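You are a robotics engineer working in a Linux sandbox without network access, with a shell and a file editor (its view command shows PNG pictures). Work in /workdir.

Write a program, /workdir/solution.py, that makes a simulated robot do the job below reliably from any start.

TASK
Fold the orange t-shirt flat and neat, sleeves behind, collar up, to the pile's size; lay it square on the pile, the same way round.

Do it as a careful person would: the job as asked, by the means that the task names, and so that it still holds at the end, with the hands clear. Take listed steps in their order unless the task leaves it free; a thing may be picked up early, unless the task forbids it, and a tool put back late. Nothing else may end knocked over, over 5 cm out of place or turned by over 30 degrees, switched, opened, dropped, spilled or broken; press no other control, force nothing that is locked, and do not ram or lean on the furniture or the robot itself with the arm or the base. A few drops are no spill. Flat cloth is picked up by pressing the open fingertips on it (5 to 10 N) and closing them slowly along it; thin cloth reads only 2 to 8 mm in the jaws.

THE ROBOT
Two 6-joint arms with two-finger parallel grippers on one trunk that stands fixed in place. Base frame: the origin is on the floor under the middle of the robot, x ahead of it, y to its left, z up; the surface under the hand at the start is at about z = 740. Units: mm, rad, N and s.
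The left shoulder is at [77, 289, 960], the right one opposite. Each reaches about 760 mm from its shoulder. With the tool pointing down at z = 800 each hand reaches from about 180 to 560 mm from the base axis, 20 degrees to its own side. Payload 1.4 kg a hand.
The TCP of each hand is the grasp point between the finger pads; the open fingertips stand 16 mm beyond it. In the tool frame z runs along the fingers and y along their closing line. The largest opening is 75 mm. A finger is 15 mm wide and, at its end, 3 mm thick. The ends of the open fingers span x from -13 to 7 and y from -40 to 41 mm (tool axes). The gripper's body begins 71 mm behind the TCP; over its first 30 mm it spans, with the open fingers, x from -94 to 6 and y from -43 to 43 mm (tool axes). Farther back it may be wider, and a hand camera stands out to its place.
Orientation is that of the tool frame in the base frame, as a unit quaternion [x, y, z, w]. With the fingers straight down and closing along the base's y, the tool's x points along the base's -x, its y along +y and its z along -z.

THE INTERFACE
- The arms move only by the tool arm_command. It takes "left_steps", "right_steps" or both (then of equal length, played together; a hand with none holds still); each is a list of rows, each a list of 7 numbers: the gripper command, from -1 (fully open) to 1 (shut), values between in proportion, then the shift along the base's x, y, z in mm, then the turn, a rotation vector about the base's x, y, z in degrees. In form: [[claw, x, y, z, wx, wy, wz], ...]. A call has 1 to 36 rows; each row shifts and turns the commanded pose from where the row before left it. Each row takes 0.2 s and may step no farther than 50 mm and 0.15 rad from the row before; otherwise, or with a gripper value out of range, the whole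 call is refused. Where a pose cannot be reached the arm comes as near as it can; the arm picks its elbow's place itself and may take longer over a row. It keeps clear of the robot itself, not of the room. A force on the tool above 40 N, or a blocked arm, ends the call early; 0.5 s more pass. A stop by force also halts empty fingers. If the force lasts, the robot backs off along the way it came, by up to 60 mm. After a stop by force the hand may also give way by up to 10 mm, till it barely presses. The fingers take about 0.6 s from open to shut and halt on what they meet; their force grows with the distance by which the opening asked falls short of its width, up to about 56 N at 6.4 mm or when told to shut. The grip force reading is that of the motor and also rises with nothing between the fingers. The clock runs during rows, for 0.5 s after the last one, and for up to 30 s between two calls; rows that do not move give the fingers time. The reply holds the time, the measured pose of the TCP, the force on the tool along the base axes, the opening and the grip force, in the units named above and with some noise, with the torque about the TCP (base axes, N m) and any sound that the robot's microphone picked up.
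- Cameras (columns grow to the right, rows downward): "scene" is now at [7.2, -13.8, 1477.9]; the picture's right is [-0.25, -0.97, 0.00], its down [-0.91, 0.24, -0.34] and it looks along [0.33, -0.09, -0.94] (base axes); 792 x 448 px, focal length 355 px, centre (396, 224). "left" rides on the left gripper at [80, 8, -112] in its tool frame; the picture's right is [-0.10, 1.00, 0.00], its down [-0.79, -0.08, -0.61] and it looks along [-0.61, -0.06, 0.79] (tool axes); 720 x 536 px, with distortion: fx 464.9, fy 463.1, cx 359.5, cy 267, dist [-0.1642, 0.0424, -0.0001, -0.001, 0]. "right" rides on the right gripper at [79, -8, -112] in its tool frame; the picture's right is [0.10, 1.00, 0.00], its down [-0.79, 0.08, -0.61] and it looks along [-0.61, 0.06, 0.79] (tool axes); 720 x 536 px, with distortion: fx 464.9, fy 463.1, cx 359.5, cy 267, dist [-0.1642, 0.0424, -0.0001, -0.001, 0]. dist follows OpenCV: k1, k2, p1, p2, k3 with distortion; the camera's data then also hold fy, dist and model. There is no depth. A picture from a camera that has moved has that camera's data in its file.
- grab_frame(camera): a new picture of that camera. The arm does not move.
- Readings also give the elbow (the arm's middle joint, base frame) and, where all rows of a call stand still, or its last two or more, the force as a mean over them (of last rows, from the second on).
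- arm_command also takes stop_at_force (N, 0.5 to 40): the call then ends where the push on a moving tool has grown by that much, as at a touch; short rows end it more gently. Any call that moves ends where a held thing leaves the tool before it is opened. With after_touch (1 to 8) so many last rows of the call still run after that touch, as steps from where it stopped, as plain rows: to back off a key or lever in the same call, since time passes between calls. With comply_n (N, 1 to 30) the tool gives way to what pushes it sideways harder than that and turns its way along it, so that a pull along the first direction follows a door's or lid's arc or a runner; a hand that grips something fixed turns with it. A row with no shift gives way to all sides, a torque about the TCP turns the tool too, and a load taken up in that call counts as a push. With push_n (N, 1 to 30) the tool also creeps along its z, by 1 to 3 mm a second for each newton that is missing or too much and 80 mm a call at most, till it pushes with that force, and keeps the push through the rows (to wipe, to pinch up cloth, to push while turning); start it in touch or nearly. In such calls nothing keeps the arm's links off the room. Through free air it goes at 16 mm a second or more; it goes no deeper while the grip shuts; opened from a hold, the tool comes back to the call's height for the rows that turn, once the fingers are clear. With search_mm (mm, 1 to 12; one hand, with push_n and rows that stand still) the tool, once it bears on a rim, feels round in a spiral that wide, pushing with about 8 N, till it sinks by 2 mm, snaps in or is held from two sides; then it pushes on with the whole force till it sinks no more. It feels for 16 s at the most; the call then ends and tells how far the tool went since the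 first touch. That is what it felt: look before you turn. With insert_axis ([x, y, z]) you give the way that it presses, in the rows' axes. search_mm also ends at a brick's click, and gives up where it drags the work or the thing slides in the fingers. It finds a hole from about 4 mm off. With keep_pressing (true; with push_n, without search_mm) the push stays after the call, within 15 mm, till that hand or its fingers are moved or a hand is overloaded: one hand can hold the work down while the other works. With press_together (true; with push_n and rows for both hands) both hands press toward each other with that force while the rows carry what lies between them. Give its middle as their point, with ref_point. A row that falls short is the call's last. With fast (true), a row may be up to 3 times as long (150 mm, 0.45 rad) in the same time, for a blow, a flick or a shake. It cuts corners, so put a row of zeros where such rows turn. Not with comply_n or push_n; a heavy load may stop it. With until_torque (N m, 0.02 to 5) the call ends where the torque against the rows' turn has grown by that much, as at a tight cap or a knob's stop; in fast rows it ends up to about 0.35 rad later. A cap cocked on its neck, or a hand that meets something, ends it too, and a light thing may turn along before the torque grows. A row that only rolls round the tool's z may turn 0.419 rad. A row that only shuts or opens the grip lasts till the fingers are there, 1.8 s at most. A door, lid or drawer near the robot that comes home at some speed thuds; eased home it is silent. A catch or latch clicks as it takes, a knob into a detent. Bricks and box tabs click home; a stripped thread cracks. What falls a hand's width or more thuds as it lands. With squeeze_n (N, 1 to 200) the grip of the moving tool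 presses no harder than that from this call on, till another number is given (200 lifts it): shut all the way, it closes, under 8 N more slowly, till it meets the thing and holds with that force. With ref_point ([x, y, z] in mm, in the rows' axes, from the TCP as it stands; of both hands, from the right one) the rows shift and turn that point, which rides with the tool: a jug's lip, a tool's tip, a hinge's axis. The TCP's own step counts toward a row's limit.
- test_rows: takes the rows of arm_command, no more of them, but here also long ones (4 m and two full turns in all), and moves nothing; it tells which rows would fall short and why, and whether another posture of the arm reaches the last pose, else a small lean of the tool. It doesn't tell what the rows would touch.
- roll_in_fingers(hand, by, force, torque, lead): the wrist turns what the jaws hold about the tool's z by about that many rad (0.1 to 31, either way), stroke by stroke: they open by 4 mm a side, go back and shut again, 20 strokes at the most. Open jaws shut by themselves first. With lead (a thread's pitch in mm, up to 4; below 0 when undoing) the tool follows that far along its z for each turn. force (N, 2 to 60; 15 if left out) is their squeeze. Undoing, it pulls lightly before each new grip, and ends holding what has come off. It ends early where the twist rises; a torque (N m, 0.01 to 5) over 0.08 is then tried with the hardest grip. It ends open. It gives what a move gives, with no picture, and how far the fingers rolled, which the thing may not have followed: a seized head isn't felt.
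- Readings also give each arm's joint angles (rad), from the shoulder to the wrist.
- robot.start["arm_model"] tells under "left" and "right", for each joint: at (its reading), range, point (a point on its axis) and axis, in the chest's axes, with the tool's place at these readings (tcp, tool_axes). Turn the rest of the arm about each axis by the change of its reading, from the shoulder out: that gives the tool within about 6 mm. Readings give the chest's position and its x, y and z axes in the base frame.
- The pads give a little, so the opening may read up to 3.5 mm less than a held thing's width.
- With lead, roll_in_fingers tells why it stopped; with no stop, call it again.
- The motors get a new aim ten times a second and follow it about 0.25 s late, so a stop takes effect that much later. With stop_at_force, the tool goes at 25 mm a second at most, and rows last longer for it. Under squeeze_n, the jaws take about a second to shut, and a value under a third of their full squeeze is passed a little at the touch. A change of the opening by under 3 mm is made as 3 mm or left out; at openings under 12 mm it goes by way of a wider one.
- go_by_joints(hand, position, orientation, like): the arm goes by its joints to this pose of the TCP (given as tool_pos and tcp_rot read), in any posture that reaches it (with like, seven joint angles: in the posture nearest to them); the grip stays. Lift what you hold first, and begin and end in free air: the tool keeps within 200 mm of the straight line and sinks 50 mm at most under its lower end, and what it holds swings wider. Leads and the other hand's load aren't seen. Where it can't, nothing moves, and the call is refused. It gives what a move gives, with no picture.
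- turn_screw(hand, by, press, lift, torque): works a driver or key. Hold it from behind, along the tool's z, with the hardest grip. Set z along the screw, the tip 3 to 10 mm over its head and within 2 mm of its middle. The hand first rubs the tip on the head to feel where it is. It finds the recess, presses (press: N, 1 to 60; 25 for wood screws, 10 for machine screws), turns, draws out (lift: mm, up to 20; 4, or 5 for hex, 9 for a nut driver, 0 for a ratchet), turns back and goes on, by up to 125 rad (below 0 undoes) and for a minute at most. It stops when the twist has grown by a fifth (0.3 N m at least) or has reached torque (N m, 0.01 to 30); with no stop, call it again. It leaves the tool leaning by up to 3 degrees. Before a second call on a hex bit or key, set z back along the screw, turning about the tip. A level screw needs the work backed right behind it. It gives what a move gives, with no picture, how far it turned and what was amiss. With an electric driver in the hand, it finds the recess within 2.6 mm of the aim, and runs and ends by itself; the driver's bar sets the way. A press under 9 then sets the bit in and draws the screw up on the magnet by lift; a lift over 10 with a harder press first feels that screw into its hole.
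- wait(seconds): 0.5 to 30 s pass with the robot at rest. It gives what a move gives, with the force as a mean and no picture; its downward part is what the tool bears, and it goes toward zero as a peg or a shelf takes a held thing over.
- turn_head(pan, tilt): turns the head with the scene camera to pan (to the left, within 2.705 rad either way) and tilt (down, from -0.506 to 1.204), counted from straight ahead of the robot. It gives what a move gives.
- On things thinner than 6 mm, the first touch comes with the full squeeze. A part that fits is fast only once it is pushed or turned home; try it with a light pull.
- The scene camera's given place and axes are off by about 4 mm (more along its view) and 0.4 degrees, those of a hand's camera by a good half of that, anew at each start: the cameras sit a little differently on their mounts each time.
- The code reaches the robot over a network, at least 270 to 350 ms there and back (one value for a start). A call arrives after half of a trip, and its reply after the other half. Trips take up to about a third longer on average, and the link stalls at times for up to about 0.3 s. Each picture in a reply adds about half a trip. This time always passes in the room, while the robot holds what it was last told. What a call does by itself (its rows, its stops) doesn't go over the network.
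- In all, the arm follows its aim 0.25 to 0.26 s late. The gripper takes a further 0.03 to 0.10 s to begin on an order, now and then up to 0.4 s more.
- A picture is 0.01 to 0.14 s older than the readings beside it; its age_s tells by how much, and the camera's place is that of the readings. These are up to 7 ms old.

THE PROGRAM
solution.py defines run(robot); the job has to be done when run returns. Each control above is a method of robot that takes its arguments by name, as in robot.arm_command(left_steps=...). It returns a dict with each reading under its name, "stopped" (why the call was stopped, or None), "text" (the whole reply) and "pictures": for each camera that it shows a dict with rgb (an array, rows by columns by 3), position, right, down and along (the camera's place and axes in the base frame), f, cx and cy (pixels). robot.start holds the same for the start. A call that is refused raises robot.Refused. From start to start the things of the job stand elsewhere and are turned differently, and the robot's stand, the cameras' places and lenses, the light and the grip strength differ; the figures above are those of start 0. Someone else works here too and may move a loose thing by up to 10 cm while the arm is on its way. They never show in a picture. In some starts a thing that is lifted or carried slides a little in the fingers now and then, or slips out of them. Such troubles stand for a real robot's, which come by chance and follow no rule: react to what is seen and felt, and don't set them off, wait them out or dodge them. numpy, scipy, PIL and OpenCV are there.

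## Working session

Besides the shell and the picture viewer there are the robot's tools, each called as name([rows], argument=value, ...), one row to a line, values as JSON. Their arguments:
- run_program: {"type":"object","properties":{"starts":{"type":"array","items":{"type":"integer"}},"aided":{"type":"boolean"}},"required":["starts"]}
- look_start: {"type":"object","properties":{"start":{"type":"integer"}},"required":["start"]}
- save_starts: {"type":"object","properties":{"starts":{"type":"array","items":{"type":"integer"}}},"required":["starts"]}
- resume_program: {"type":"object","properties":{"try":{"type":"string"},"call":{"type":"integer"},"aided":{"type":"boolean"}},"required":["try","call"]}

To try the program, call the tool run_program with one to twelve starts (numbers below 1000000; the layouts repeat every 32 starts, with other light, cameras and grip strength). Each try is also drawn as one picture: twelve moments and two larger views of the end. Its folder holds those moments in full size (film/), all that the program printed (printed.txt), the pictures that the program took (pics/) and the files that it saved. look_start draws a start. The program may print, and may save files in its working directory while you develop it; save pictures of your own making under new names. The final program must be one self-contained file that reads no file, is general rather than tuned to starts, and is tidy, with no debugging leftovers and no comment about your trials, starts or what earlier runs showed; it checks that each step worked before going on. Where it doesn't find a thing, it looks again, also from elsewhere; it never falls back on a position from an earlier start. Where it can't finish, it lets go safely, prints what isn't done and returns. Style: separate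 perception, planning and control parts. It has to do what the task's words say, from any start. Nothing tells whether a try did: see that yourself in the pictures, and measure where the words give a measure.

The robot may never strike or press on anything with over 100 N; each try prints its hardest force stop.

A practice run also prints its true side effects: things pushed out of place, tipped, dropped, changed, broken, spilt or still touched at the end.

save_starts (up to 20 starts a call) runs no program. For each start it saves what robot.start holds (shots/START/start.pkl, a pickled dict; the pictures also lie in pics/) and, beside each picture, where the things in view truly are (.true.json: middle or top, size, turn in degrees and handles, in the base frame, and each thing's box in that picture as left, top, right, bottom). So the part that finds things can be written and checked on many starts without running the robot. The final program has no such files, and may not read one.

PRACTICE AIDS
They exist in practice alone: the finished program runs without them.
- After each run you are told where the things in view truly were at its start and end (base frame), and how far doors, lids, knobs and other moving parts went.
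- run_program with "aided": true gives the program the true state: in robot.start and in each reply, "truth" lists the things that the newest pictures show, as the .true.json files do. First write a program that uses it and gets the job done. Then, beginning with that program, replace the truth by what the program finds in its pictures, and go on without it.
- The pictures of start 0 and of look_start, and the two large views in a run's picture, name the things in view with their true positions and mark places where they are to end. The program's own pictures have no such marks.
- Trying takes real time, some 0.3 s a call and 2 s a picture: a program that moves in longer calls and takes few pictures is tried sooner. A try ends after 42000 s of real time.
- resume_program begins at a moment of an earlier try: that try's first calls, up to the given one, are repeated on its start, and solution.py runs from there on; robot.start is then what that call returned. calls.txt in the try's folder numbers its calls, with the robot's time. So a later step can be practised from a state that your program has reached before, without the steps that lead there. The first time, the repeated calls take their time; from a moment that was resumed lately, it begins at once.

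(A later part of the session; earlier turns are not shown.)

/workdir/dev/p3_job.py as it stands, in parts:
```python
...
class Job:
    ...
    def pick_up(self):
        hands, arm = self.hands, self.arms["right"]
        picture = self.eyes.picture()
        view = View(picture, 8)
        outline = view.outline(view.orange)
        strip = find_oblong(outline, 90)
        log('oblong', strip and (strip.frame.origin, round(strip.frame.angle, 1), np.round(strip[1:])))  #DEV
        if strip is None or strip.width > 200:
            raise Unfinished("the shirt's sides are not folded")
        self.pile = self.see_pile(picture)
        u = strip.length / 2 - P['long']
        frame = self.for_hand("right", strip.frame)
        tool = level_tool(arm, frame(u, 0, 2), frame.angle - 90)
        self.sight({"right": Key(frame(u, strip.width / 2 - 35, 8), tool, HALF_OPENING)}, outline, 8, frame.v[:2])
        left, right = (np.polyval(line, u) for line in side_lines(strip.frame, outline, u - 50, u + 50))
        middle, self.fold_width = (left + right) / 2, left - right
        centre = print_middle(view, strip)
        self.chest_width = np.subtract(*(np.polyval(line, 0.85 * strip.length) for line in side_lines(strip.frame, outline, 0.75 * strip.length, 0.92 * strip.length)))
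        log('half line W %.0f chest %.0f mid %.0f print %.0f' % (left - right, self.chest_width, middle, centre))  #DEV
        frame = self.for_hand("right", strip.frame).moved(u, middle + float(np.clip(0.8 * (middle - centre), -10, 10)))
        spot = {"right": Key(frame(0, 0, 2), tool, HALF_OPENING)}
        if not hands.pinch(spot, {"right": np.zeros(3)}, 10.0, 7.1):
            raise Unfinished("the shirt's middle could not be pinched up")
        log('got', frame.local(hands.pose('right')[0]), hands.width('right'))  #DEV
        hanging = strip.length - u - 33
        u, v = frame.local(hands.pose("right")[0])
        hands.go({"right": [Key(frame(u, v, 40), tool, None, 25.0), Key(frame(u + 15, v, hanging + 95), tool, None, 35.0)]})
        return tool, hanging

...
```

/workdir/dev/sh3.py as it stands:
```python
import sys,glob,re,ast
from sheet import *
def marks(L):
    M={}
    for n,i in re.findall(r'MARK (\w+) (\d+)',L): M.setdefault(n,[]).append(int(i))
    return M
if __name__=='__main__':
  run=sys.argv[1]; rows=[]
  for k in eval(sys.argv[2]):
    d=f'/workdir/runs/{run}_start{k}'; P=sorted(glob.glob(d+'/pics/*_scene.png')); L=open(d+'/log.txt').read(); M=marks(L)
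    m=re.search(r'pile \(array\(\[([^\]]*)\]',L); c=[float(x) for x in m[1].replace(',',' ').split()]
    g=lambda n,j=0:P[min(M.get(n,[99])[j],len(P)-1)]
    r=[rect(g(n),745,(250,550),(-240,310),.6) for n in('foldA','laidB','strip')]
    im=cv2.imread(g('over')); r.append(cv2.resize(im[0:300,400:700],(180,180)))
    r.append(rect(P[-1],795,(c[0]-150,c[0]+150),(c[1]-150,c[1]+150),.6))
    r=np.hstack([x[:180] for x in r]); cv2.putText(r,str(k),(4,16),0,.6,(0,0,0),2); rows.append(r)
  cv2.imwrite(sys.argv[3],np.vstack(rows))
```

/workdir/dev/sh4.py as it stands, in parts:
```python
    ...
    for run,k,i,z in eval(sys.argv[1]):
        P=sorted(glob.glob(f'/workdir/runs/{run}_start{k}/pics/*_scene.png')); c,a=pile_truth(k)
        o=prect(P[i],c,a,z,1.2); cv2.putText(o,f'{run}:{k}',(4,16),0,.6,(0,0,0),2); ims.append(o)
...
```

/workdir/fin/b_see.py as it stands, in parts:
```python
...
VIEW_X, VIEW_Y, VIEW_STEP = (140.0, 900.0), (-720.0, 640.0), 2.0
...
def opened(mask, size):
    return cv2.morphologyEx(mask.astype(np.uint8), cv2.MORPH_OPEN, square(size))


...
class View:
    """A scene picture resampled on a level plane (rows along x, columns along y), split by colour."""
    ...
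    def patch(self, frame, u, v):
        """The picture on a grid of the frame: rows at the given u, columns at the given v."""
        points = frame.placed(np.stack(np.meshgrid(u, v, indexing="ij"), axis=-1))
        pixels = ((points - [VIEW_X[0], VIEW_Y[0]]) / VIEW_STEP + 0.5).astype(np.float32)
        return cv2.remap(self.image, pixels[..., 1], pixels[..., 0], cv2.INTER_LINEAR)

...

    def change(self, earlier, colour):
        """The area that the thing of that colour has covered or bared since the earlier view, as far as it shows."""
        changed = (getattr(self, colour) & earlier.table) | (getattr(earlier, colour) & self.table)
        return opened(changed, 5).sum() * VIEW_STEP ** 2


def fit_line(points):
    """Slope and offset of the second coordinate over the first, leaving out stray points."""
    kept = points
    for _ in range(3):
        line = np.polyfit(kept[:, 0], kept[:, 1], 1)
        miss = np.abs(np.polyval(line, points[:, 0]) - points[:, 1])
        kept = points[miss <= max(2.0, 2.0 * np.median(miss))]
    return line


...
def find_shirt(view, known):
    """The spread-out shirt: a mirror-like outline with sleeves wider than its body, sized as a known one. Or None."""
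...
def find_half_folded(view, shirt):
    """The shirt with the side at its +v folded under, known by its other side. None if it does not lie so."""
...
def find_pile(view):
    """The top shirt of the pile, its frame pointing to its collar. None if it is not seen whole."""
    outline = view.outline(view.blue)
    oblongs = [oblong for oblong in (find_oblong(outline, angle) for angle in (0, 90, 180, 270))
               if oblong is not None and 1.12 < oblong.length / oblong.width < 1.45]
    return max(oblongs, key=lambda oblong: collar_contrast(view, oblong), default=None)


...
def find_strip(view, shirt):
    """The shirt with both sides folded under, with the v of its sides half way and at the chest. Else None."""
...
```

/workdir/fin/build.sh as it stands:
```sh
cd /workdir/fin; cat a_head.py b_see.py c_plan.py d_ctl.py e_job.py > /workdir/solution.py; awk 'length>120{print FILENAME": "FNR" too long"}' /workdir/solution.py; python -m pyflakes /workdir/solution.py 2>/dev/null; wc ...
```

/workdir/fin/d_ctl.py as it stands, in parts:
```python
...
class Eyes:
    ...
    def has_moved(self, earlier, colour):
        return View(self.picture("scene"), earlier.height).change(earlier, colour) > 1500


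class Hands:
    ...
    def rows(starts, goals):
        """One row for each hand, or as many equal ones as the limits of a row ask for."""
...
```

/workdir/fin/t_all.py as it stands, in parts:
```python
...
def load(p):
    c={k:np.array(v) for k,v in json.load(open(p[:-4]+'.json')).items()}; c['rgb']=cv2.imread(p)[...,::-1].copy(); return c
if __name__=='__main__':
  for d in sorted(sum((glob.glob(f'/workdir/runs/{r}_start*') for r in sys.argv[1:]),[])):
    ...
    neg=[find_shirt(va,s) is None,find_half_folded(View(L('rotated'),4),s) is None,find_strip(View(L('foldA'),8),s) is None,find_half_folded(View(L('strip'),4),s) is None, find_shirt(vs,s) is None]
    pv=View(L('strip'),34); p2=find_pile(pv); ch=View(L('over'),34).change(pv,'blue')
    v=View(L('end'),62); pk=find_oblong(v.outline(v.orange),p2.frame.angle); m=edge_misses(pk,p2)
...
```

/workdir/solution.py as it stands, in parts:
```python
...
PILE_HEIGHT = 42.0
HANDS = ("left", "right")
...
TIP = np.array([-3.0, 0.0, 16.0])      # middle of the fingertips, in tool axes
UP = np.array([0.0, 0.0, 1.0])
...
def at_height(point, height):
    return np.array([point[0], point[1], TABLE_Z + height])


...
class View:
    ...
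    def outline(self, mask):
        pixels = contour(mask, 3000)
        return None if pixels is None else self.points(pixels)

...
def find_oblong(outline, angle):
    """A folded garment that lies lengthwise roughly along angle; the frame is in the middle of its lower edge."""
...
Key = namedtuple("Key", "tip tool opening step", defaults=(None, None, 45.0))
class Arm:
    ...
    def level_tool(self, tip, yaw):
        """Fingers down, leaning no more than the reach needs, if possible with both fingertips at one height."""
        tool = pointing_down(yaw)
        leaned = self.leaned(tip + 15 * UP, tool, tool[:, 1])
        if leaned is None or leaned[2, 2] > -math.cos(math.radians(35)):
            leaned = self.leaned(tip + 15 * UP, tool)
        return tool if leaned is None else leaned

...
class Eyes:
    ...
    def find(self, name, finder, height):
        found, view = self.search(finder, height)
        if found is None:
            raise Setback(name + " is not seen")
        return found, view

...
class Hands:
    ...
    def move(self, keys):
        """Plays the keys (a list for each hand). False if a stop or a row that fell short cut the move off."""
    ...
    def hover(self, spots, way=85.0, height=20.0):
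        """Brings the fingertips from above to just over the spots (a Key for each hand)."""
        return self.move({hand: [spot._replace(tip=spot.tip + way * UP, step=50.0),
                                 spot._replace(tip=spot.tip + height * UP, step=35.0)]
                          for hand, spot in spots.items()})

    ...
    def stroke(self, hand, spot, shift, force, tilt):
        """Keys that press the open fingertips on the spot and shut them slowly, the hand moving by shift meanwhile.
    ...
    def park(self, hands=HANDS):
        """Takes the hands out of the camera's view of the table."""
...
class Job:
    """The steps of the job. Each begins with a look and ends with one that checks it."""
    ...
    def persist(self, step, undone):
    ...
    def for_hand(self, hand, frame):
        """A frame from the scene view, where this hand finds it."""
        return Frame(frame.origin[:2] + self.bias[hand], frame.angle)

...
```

View /tmp/a.png

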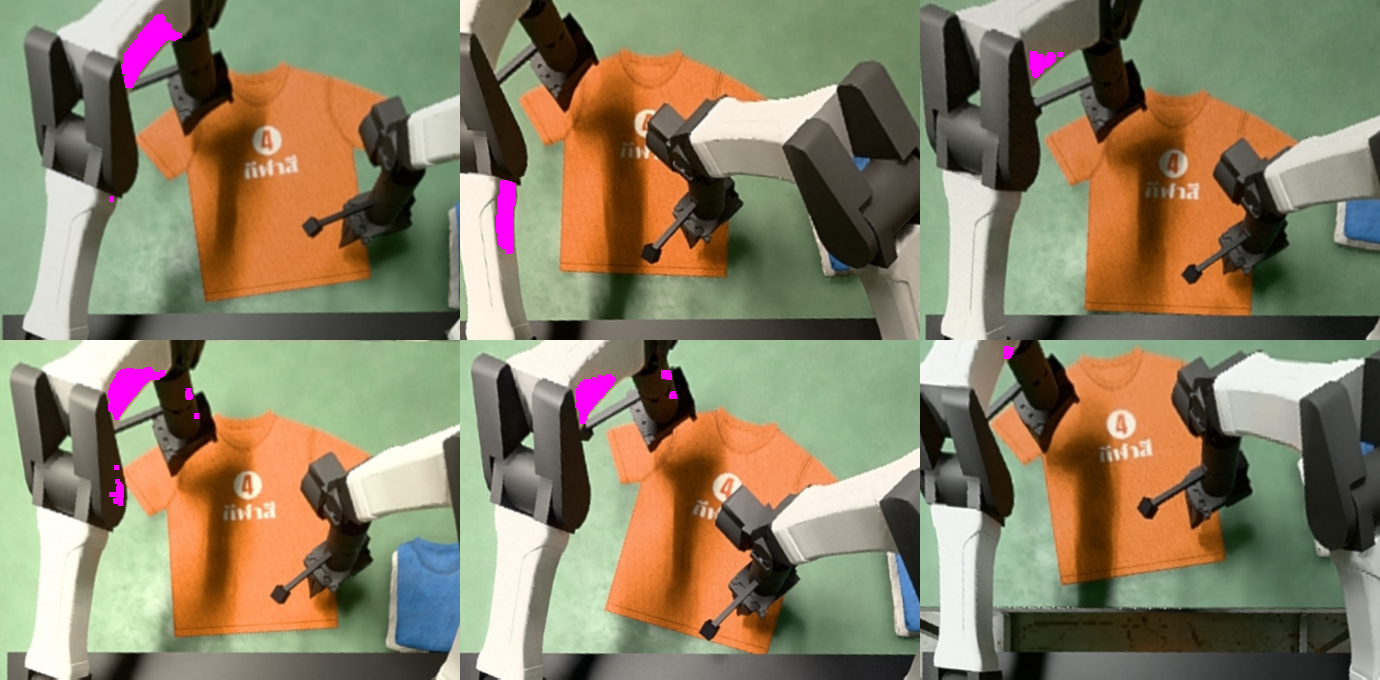

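```bash
cd /workdir/fin && python - <<'EOF'
s=open('b_see.py').read()
old=s[s.index("    def change(self, earlier, colour):"):s.index("def fit_line")]
new='''    def pure(self, mask):
        """The pixels of the mask that have its usual hue and are not dark, unlike an arm in the cloth's glow."""
        if not mask.any():
            return mask
        light = self.image.sum(axis=2) + 1
        hue = self.image / light[..., None]
        usual = np.abs(hue - np.median(hue[mask], axis=0)).sum(axis=2) < 0.09
        return mask & usual & (light > 0.6 * np.median(light[mask]))

    def shift_since(self, earlier, colour):
        """The area that the thing of that colour has both bared and newly covered since the earlier view."""
        covered = self.pure(getattr(self, colour)) & earlier.pure(earlier.table)
        bared = earlier.pure(getattr(earlier, colour)) & self.pure(self.table)
        return math.sqrt(opened(covered, 5).sum() * opened(bared, 5).sum()) * VIEW_STEP ** 2


'''
s=s.replace(old,new); open('b_see.py','w').write(s)
s=open('d_ctl.py').read(); s=s.replace(".change(earlier, colour) > 1500",".shift_since(earlier, colour) > 600"); open('d_ctl.py','w').write(s)
s=open('t_all.py').read(); s=s.replace(".change(",".shift_since("); open('t_all.py','w').write(s)
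EOF
bash build.sh; cat ../runs/022_start65/calls.txt | awk '{printf "%s:%s ",$1,substr($4,1,4)}'; ls ../runs/022_start65/pics/*.png | xargs -n1 basename | tr '\n' ' '
cat > t_ch.py <<'EOF'
from t_all import *
import copy
def rolled(a,dx,dy):
    b=copy.copy(a)
    for n in('image','orange','blue','table'): setattr(b,n,np.roll(getattr(a,n),(dx//2,dy//2),(0,1)))
    return b
for k in range(64,76):
    P=sorted(glob.glob(f'/workdir/runs/022_start{k}/pics/*_scene.png')); V=[View(load(p),2) for p in P]
    pairs=[(2,3,'orange')] if len(P)<14 else [(2,3,'orange'),(4,5,'orange'),(7,8,'orange'),(11,12,'orange'),(10,13,'blue')]
    print(k,len(P),end=' ')
    for i,j,c in pairs:
        print('|',round(V[j].shift_since(V[i],c)),[round(V[j].shift_since(rolled(V[i],*d),c)/100) for d in((24,0),(0,24),(-40,40))],end='')
    print()
EOF
python t_ch.py
```

```text
1031 /workdir/solution.py
1:turn 2:arm_ 3:grab 4:grab 5:arm_ 6:grab 7:arm_ 8:arm_ 9:arm_ 10:grab 11:arm_ 12:grab 13:grab 14:grab 15:arm_ 16:arm_ 17:arm_ 18:arm_ 19:arm_ 20:arm_ 21:grab 22:grab 23:arm_ 24:grab 25:grab 26:grab 27:arm_ 28:arm_ 29:arm_ 30:arm_ 31:arm_ 32:arm_ 33:grab 34:grab 35:grab 36:arm_ 37:grab 38:grab 39:arm_ 40:arm_ 41:arm_ 42:arm_ 43:arm_ 44:grab 45:arm_ 46:grab 47:arm_ 48:arm_ 49:arm_ 50:grab 000_left.png 000_right.png 000_scene.png 003_scene.png 004_scene.png 006_scene.png 012_scene.png 014_scene.png 015_left.png 016_right.png 025_scene.png 026_scene.png 028_scene.png 029_left.png 030_right.png 039_scene.png 040_scene.png 041_scene.png 043_scene.png 044_right.png 052_scene.png 054_scene.png 059_scene.png 64 10 | 0 [46, 26, 163]
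65 16 | 0 [33, 11, 142]| 0 [32, 21, 142]| 0 [33, 24, 149]| 0 [34, 15, 109]| 0 [0, 14, 90]
66 10 | 0 [27, 0, 135]
67 17 | 0 [44, 0, 143]| 0 [12, 27, 94]| 0 [36, 27, 149]| 0 [8, 0, 58]| 0 [0, 29, 98]
68 10 | 0 [15, 11, 125]
69 19 | 0 [41, 25, 153]| 0 [53, 52, 227]| 0 [27, 23, 145]| 0 [25, 56, 71]| 0 [0, 16, 80]
70 10 | 0 [41, 15, 143]
71 16 | 0 [44, 0, 134]| 0 [0, 25, 101]| 0 [24, 26, 137]| 0 [34, 9, 111]| 0 [0, 24, 86]
72 18 | 0 [43, 23, 189]| 0 [33, 27, 149]| 0 [35, 30, 148]| 0 [37, 23, 150]| 0 [0, 11, 67]
73 17 | 0 [44, 0, 146]| 0 [31, 23, 155]| 0 [35, 26, 160]| 0 [29, 0, 91]| 0 [0, 12, 69]
74 10 | 0 [24, 0, 165]
75 17 | 0 [36, 0, 111]| 0 [0, 18, 88]| 0 [30, 22, 141]| 0 [21, 0, 88]| 0 [0, 14, 79]
```

View /tmp/s2.png

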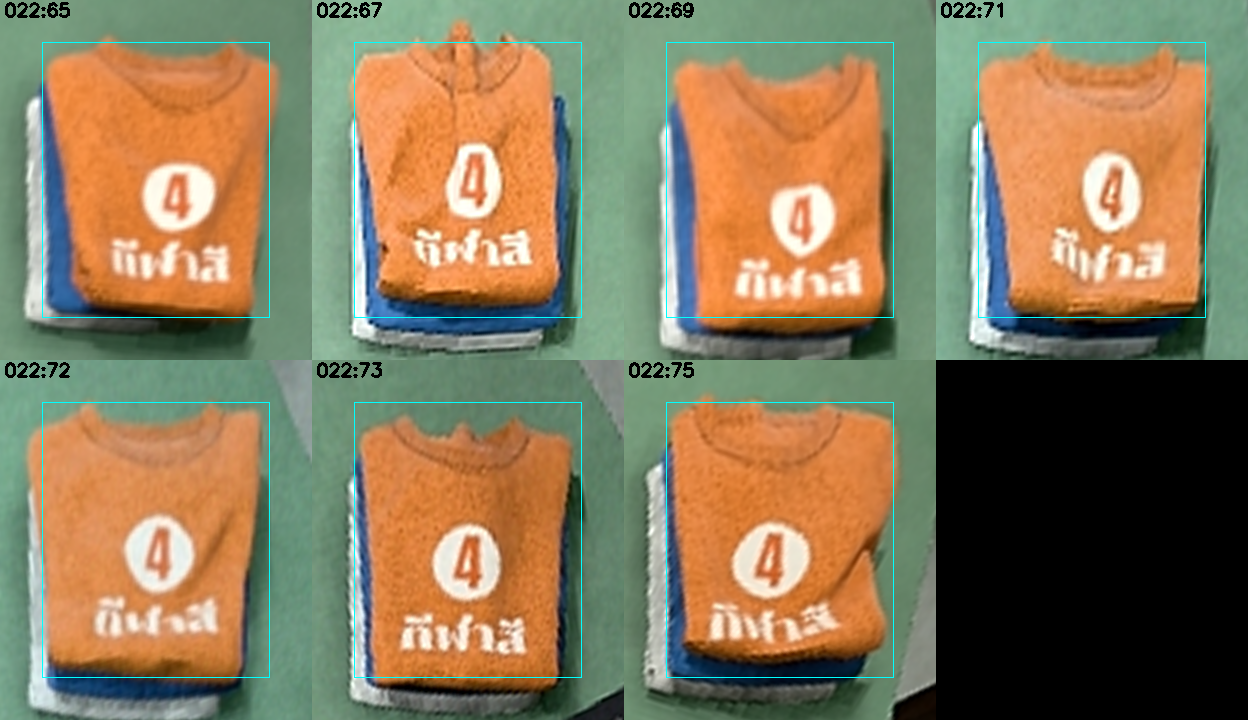

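```bash
cd /workdir/fin && sed -i 's/return math.sqrt(opened(covered, 5).sum() \* opened(bared, 5).sum()) \* VIEW_STEP \*\* 2/return opened(covered | bared, 5).sum() * VIEW_STEP ** 2/; s/has both bared and newly covered since/has bared or newly covered since/' b_see.py && sed -i 's/shift_since(earlier, colour) > 600/shift_since(earlier, colour) > 2500/' d_ctl.py && bash build.sh && python t_ch.py | cut -c1-130
cat > stages.py <<'EOF'
# stages.py RUN starts: turned / one side / strip / draped / end, rectified
from t_all import *
def stages(run,k):
    P=sorted(glob.glob(f'/workdir/runs/{run}_start{k}/pics/*_scene.png')); C=[load(p) for p in P]
    s0=find_shirt(View(C[2],2),None); o={'pile':find_pile(View(C[1],34))}; s=None
    for i,c in enumerate(C[3:],3):
        if 'half' not in o:
            t=find_shirt(View(c,2),s0)
            if t and abs(t.frame.angle-90)<15 and ('turned' not in o or np.linalg.norm(t.frame.origin-s.frame.origin)>15): o['turned']=i; s=t; continue
            if s and (h:=find_half_folded(View(c,4),s)) and not t: o['half']=i; o['H']=h
        elif 'strip' not in o:
            if (st:=find_strip(View(c,8),s)): o['strip']=i; o['S']=st
    o['shirt']=s; o['C']=C
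    return o
if __name__=='__main__':
    run=sys.argv[1]; rows=[]
    for k in sys.argv[2:]:
        o=stages(run,k); C=o['C']; s=o['shirt']; z=1.45; u=np.arange(470,-20,-z); ims=[]
        ims.append(View(C[o['turned']],2).patch(s.frame,u,np.arange(200,-200,-z)))
        ims.append(View(C[o['half']],4).patch(o['H'].frame,u,np.arange(125,-125,-z)))
        ims.append(View(C[o['strip']],8).patch(o['S'].frame,u,np.arange(115,-115,-z)))
        p=o['pile']; e=[View(C[i],56).patch(p.frame,np.linspace(270,-40,len(u)//2),np.linspace(125,-125,136)) for i in(-2,-1)]
        ims.append(np.vstack(e+[np.zeros((len(u)%2,136,3))]))
        im=np.hstack(ims).astype('u1')[...,::-1].copy(); cv2.putText(im,k,(4,20),0,.7,(0,0,0),2); rows.append(im)
        print(k,'A',np.polyval(o['H'].fold,[400,26]),'mid',o['S'].middle,'chest',o['S'].chest,'print %.0f'%o['S'].centre)
    if len(rows)%2: rows.append(rows[0]*0)
    cv2.imwrite('/tmp/a.png',np.vstack([np.hstack(rows[i:i+2]) for i in range(0,len(rows),2)]))
EOF
python stages.py 022 65 67 71 75 72 73
```

```text
1031 /workdir/solution.py
64 10 | 0 [92, 59, 338]
65 16 | 0 [67, 57, 311]| 0 [65, 43, 285]| 0 [72, 48, 298]| 0 [68, 34, 233]| 0 [20, 43, 188]
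66 10 | 0 [55, 52, 284]
67 17 | 0 [88, 61, 315]| 0 [49, 58, 208]| 0 [72, 56, 299]| 0 [26, 29, 143]| 0 [23, 59, 199]
68 10 | 0 [51, 58, 250]
69 19 | 0 [83, 58, 321]| 0 [110, 106, 454]| 0 [55, 47, 291]| 23516 [252, 268, 311]| 0 [27, 37, 168]
70 10 | 0 [83, 50, 299]
71 16 | 0 [91, 55, 277]| 0 [51, 49, 231]| 0 [53, 54, 275]| 0 [68, 31, 225]| 0 [19, 51, 180]
72 18 | 0 [87, 71, 392]| 0 [67, 55, 299]| 0 [69, 60, 296]| 0 [75, 47, 304]| 0 [25, 39, 149]
73 17 | 0 [88, 45, 301]| 0 [63, 51, 309]| 0 [76, 52, 320]| 0 [62, 29, 217]| 0 [21, 24, 145]
74 10 | 0 [53, 62, 338]
75 17 | 0 [72, 45, 251]| 0 [38, 38, 200]| 0 [64, 45, 282]| 0 [43, 23, 187]| 0 [12, 43, 168]
65 A [82. 66.] mid [ 77. -76.] chest [ 86. -88.] print 1
67 A [95. 64.] mid [ 75. -73.] chest [ 82. -83.] print -4
71 A [89. 56.] mid [ 77. -78.] chest [ 87. -83.] print -5
75 A [72. 63.] mid [ 79. -79.] chest [ 85. -87.] print 4
72 A [88. 61.] mid [ 81. -79.] chest [ 86. -87.] print -5
73 A [82. 65.] mid [ 77. -78.] chest [ 94. -89.] print 0
```

View /tmp/a.png

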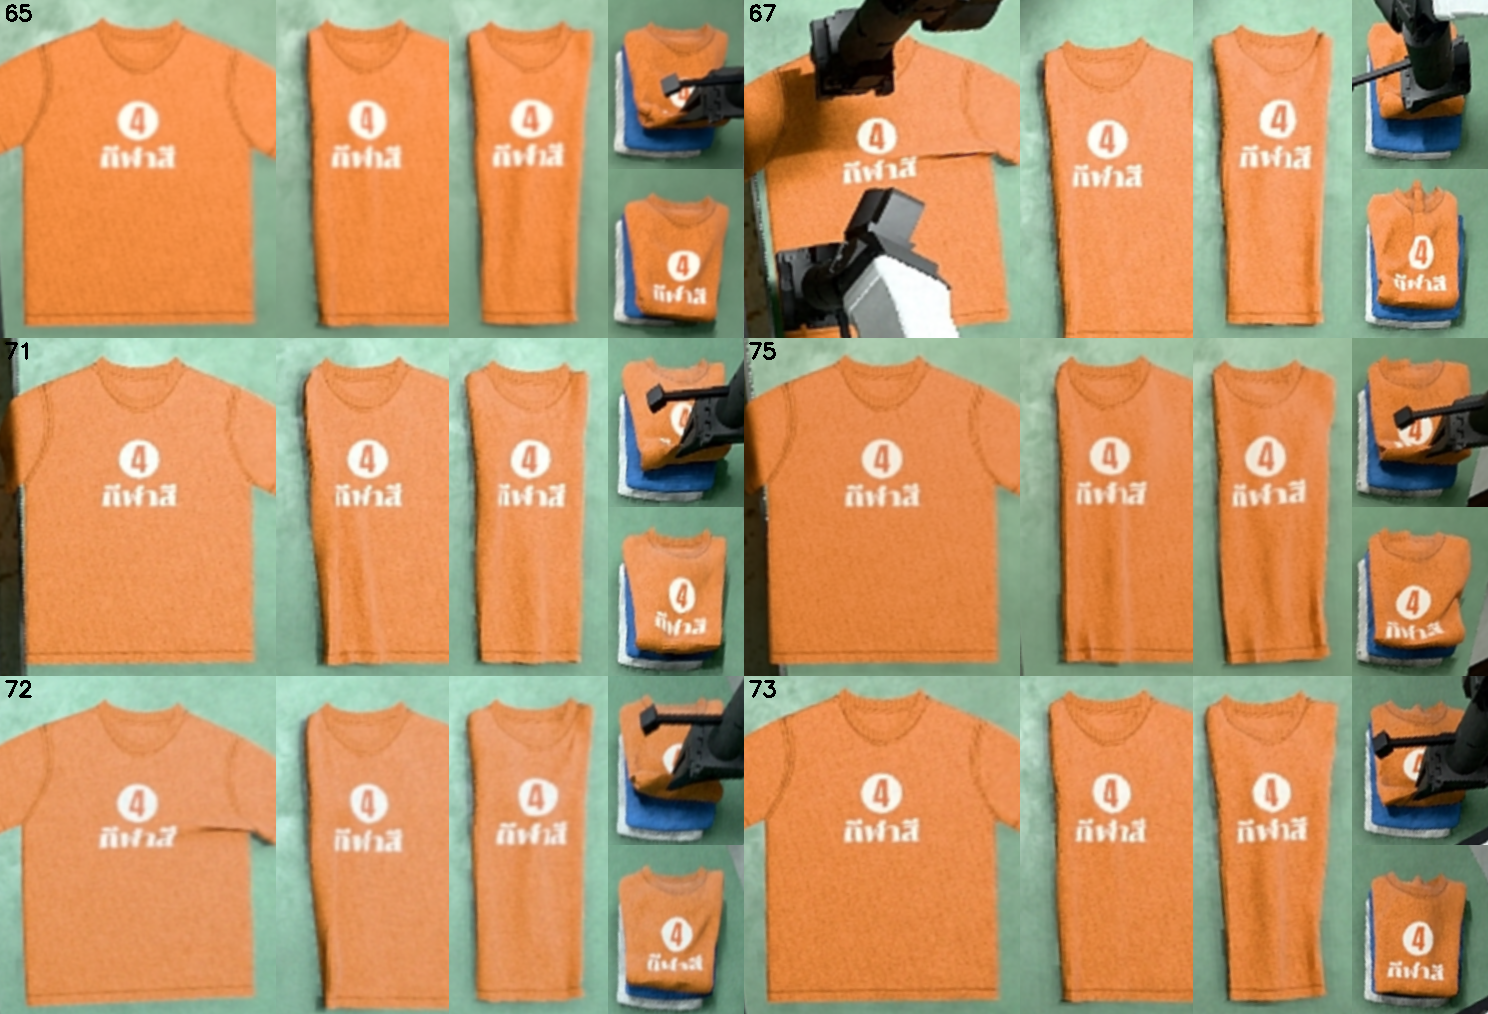

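```bash
cd /workdir; python -c "
import json
for t in json.load(open('shots/3/pics/000_scene.true.json'))['things']: print(t)"; cat runs/022_start67/calls.txt | tail -24 | awk '{printf "%s:%s(%s) ",$1,substr($4,1,4),$2}'; echo; cat runs/022_start75/calls.txt | tail -36 | awk '{printf "%s:%s(%s) ",$1,substr($4,1,4),$2}'; ls runs/022_start67/film; ls dev | tr '\n' ' '
```

```text
{'name': 'orange t-shirt', 'centre': [537.0, 82.0, 742.0], 'corners': [[642.0, -175.0, 743.0], [662.0, 329.0, 743.0], [313.0, 257.0, 742.0], [299.0, -75.0, 742.0]], 'top_z': 748.0, 'own_corners': [[313.0, 257.0, 742.0], [299.0, -75.0, 742.0], [642.0, -175.0, 743.0], [662.0, 329.0, 743.0]], 'lies_open': 1.0, 'neck': [740.0, 73.0, 742.0], 'box': [356, 152, 480, 286]}
{'name': 'folded blue t-shirt', 'centre': [407.0, -243.0, 771.0], 'size': [189.0, 229.0, 21.0], 'yaw': -99.0, 'tilt': 0, 'foot_top_z': [761.0, 782.0], 'box': [493, 230, 574, 318]}
{'name': 'folded white t-shirt', 'centre': [405.0, -245.0, 750.0], 'size': [189.0, 229.0, 21.0], 'yaw': -101.0, 'tilt': 0, 'foot_top_z': [738.0, 762.0], 'box': [487, 271, 549, 321]}
35:grab(68.6) 36:grab(69.2) 37:arm_(75.8) 38:grab(76.1) 39:grab(76.6) 40:arm_(78.0) 41:arm_(79.9) 42:arm_(83.1) 43:arm_(86.2) 44:arm_(89.8) 45:grab(90.2) 46:arm_(94.4) 47:grab(94.7) 48:arm_(98.2) 49:arm_(102.3) 50:grab(102.6) 51:arm_(104.0) 52:arm_(105.5) 53:arm_(106.5) 54:arm_(107.6) 55:arm_(108.6) 56:arm_(110.0) 57:arm_(114.3) 58:grab(114.7) 
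38:arm_(76.1) 39:arm_(77.5) 40:arm_(79.3) 41:arm_(81.9) 42:arm_(85.3) 43:arm_(86.5) 44:arm_(88.3) 45:arm_(90.9) 46:arm_(95.0) 47:arm_(97.4) 48:arm_(100.8) 49:grab(101.2) 50:grab(101.7) 51:grab(102.2) 52:arm_(108.3) 53:grab(108.7) 54:grab(109.1) 55:arm_(110.7) 56:arm_(112.6) 57:arm_(115.8) 58:arm_(119.8) 59:arm_(121.0) 60:arm_(122.8) 61:arm_(126.0) 62:arm_(129.1) 63:arm_(132.5) 64:grab(132.8) 65:arm_(137.0) 66:grab(137.3) 67:arm_(140.7) 68:arm_(144.7) 69:grab(145.1) 70:arm_(146.5) 71:arm_(148.9) 72:arm_(152.5) 73:grab(152.8) 00_0s.png
01_6s.png
02_16s.png
03_27s.png
04_45s.png
05_50s.png
06_68s.png
07_69s.png
08_83s.png
09_95s.png
10_103s.png
11_115s.png
an1.py an2.py an3.py an4.py an5.py an6.py an7.py an8.py core.py devhead.py devlib.py devlib2.py dry.py e1.py e10.py e11.py e12.py e13.py e14.py e15.py e16.py e2.py e3.py e4.py e5.py e6.py e7.py e8.py e9.py fake.py fake2.py kin.py lib0.py lib1.py log.txt p0_head.py p1_see.py p1_see_e13.py p2_arm.py p2_arm_e12.py p2_arm_e13.py p2_arm_e15.py p3_job.py p3_job_e12.py p3_job_e13.py p3_job_e15.py rep.sh sh2.py sh3.py sh4.py sh5.py sh6.py sheet.py sol_e7.py t_held.py t_pile.py t_see.py t_wr.py tail.py tilt.py vis.py 
```

View /workdir/runs/022_start67/film.png

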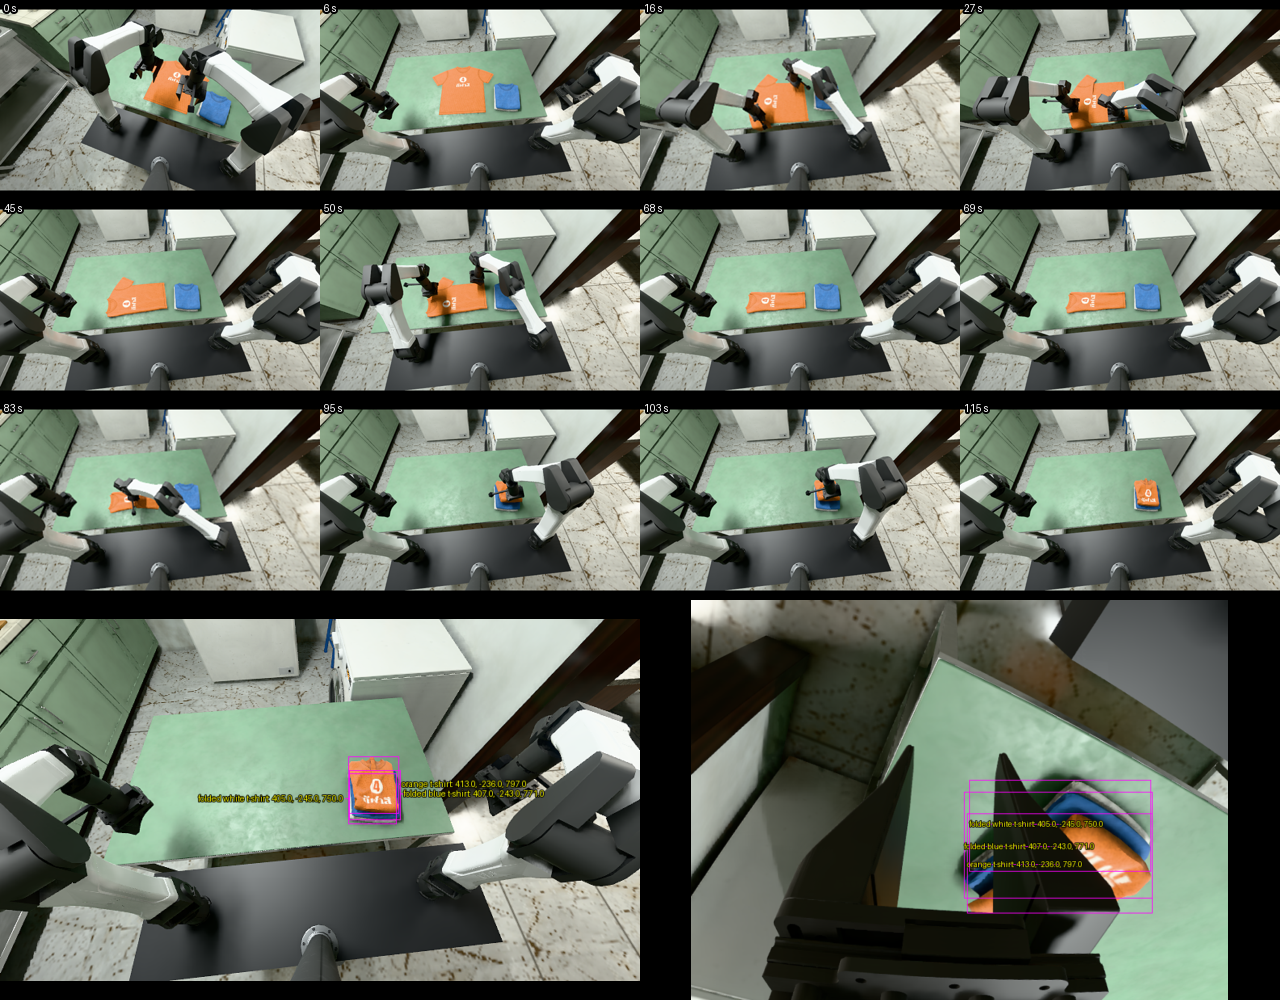

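```bash
cd /workdir/fin && cat > xdev.py <<'EOF'


import time,sys
np.set_printoptions(precision=0, suppress=True, linewidth=200)
LOG=open('log.txt','w')
def log(*a): print(*a,file=LOG,flush=True)
class Spy:
    def __init__(s,r): s.r=r; s.n=0; s.job=None
    def __getattr__(s,k): return getattr(s.r,k)
    def who(s):
        f=sys._getframe(2); names=[]
        while f and len(names)<2:
            if f.f_code.co_name not in('go','move','carry','picture','search','find','persist'): names.append(f.f_code.co_name)
            f=f.f_back
        return '<'.join(names)
    def arm_command(s,**k):
        L=s.r.arm_command(**k); o=f"t={L['time']:.1f} {s.who()}({len(next(iter(k.values())))}) {L['stopped'] or ''}"
        for h in HANDS:
            if h+'_steps' in k:
                R=Rotation.from_quat(L[h+'_tcp_rot']).as_matrix(); o+=f" | {h[0]} {np.array(L[h+'_tool_pos'])+R@TIP} F{np.array(L[h+'_ft_force'])} w{L[h+'_width']}"
        log(o,*[l for l in L['text'].split('\n') if 'reach' in l]); return L
    def grab_frame(s,camera):
        o=s.r.grab_frame(camera=camera)
        if camera=='scene':
            s.n+=1; log('snap',s.n,s.who(),[{k:t[k] for k in t if k in('corners','own_corners','neck','top_z','centre','lies_open')} for t in o.get('truth') or [] if 'orange' in t['name']])
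        return o
def mark(j,name): log('MARK',name,j.eyes.robot.n+1)
PILES={0: (303, -463), 1: (368, -380), 2: (395, -276), 3: (407, -243), 4: (435, -399), 5: (482, -393), 6: (299, -353), 7: (515, -362), 8: (443, -500), 9: (343, -400), 10: (342, -426), 11: (503, -341), 12: (363, -308), 13: (293, -383), 14: (390, -400), 15: (437, -388), 16: (321, -301), 17: (331, -351), 18: (405, -476), 19: (302, -484), 20: (411, -372), 21: (414, -378), 22: (321, -323), 23: (519, -370), 24: (413, -346), 25: (324, -404), 26: (390, -316), 27: (394, -336), 28: (447, -328), 29: (373, -344), 30: (341, -361), 31: (403, -401)}
def layout(j):
    c=j.pile.frame(j.pile.length/2,0)[:2]; return min(PILES,key=lambda k:np.linalg.norm(c-PILES[k]))
EOF
cat > x1.py <<'EOF'
def spread(j,frame,u,v,opening,force,shift=0.):
    H=j.hands; arm=j.arms['right']; tip=frame(u,v,PILE_HEIGHT+16); spot=Key(tip,arm.level_tool(tip,frame.angle),opening)
    H.hover({'right':spot},way=55.,height=32.)
    low=H.stroke('right',spot,np.zeros(3),force,0.)[0]
    H.move({'right':[low]})
    ops=[*np.arange(opening+7,72,7),75.,75.,75.]
    keys=[Key(low.tip+shift*frame.v*(o-opening)/(75-opening)-1.2*(-1)**i*UP,None,o) for i,o in enumerate(ops)]
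    H.move({'right':keys})
    H.move({'right':[Key(at_height(keys[-1].tip,PILE_HEIGHT+40),None,None,15.),Key(at_height(keys[-1].tip,PILE_HEIGHT+75))]})
def package(j,name):
    mark(j,name); return j.eyes.find('p',lambda v:find_oblong(v.outline(v.orange),j.pile.frame.angle),PILE_HEIGHT+20)[0]
def run(robot):
    j=Job(Spy(robot))
    try:
        j.hands.park()
        for step in (j.fold_first_side,j.fold_second_side,j.lay_on_pile): j.persist(step,step.__name__)
        k=layout(j); i=ORDER.index(k) if k in ORDER else 0
        force,opening=((4.,14.),(8.,14.),(4.,34.),(8.,34.))[i%4]; log('VAR',k,force,opening)
        p=package(j,'e0'); f=j.for_hand('right',p.frame)
        for part in (.72,.45): spread(j,f,part*p.length,0,opening,force)
        j.hands.park(['right']); p=package(j,'e1'); f=j.for_hand('right',p.frame)
        spread(j,f,.16*p.length,0,opening,force)
        j.hands.park(['right']); p=package(j,'e2'); f=j.for_hand('right',p.frame)
        for side in (1,-1): spread(j,f,.4*p.length,side*8,opening,force,side*(75-opening)/2*.8)
        j.hands.park(['right']); p=package(j,'e3')
    except (Unfinished,Setback) as e: print('unfinished',e)
ORDER=[3,11,1,7,0,2,4,6,10,9,30,28]
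EOF
bash build.sh; cat xdev.py x1.py >> ../solution.py; python fake3.py 021 18 30 2>&1 | tail; cat log.txt | tail -12 | cut -c1-150
```

```text
1031 /workdir/solution.py
18 time 144 calls 53
30 time 143 calls 53
snap 17 package<run [{'centre': [493.0, 33.0, 742.0], 'corners': [[592.0, -226.0, 743.0], [624.0, 278.0, 743.0], [273.0, 214.0, 742.0], [252.0, -118.0
t=126.6 hover<spread(5)  | r [ 252. -332.  830.] F[ 0. -0. -0.] w13.999999999999998
t=128.2 spread<run(4)  | r [ 252. -332.  791.] F[ 0. -0. -0.] w13.999999999999998
t=131.2 spread<run(11)  | r [ 254. -308.  790.] F[ 0. -0. -0.] w75.0
t=132.8 spread<run(4)  | r [ 254. -308.  857.] F[ 0. -0. -0.] w75.0
t=134.0 hover<spread(2)  | r [ 251. -348.  830.] F[ 0. -0. -0.] w13.999999999999998
t=135.6 spread<run(4)  | r [ 251. -348.  791.] F[ 0. -0. -0.] w13.999999999999998
t=138.6 spread<run(11)  | r [ 249. -372.  790.] F[ 0. -0. -0.] w75.0
t=140.2 spread<run(4)  | r [ 249. -372.  857.] F[ 0. -0. -0.] w75.0
t=142.3 park<run(7)  | r [ 215. -490.  950.] F[ 0. -0. -0.] w75.0
MARK e3 18
snap 18 package<run [{'centre': [493.0, 33.0, 742.0], 'corners': [[592.0, -226.0, 743.0], [624.0, 278.0, 743.0], [273.0, 214.0, 742.0], [252.0, -118.0
```

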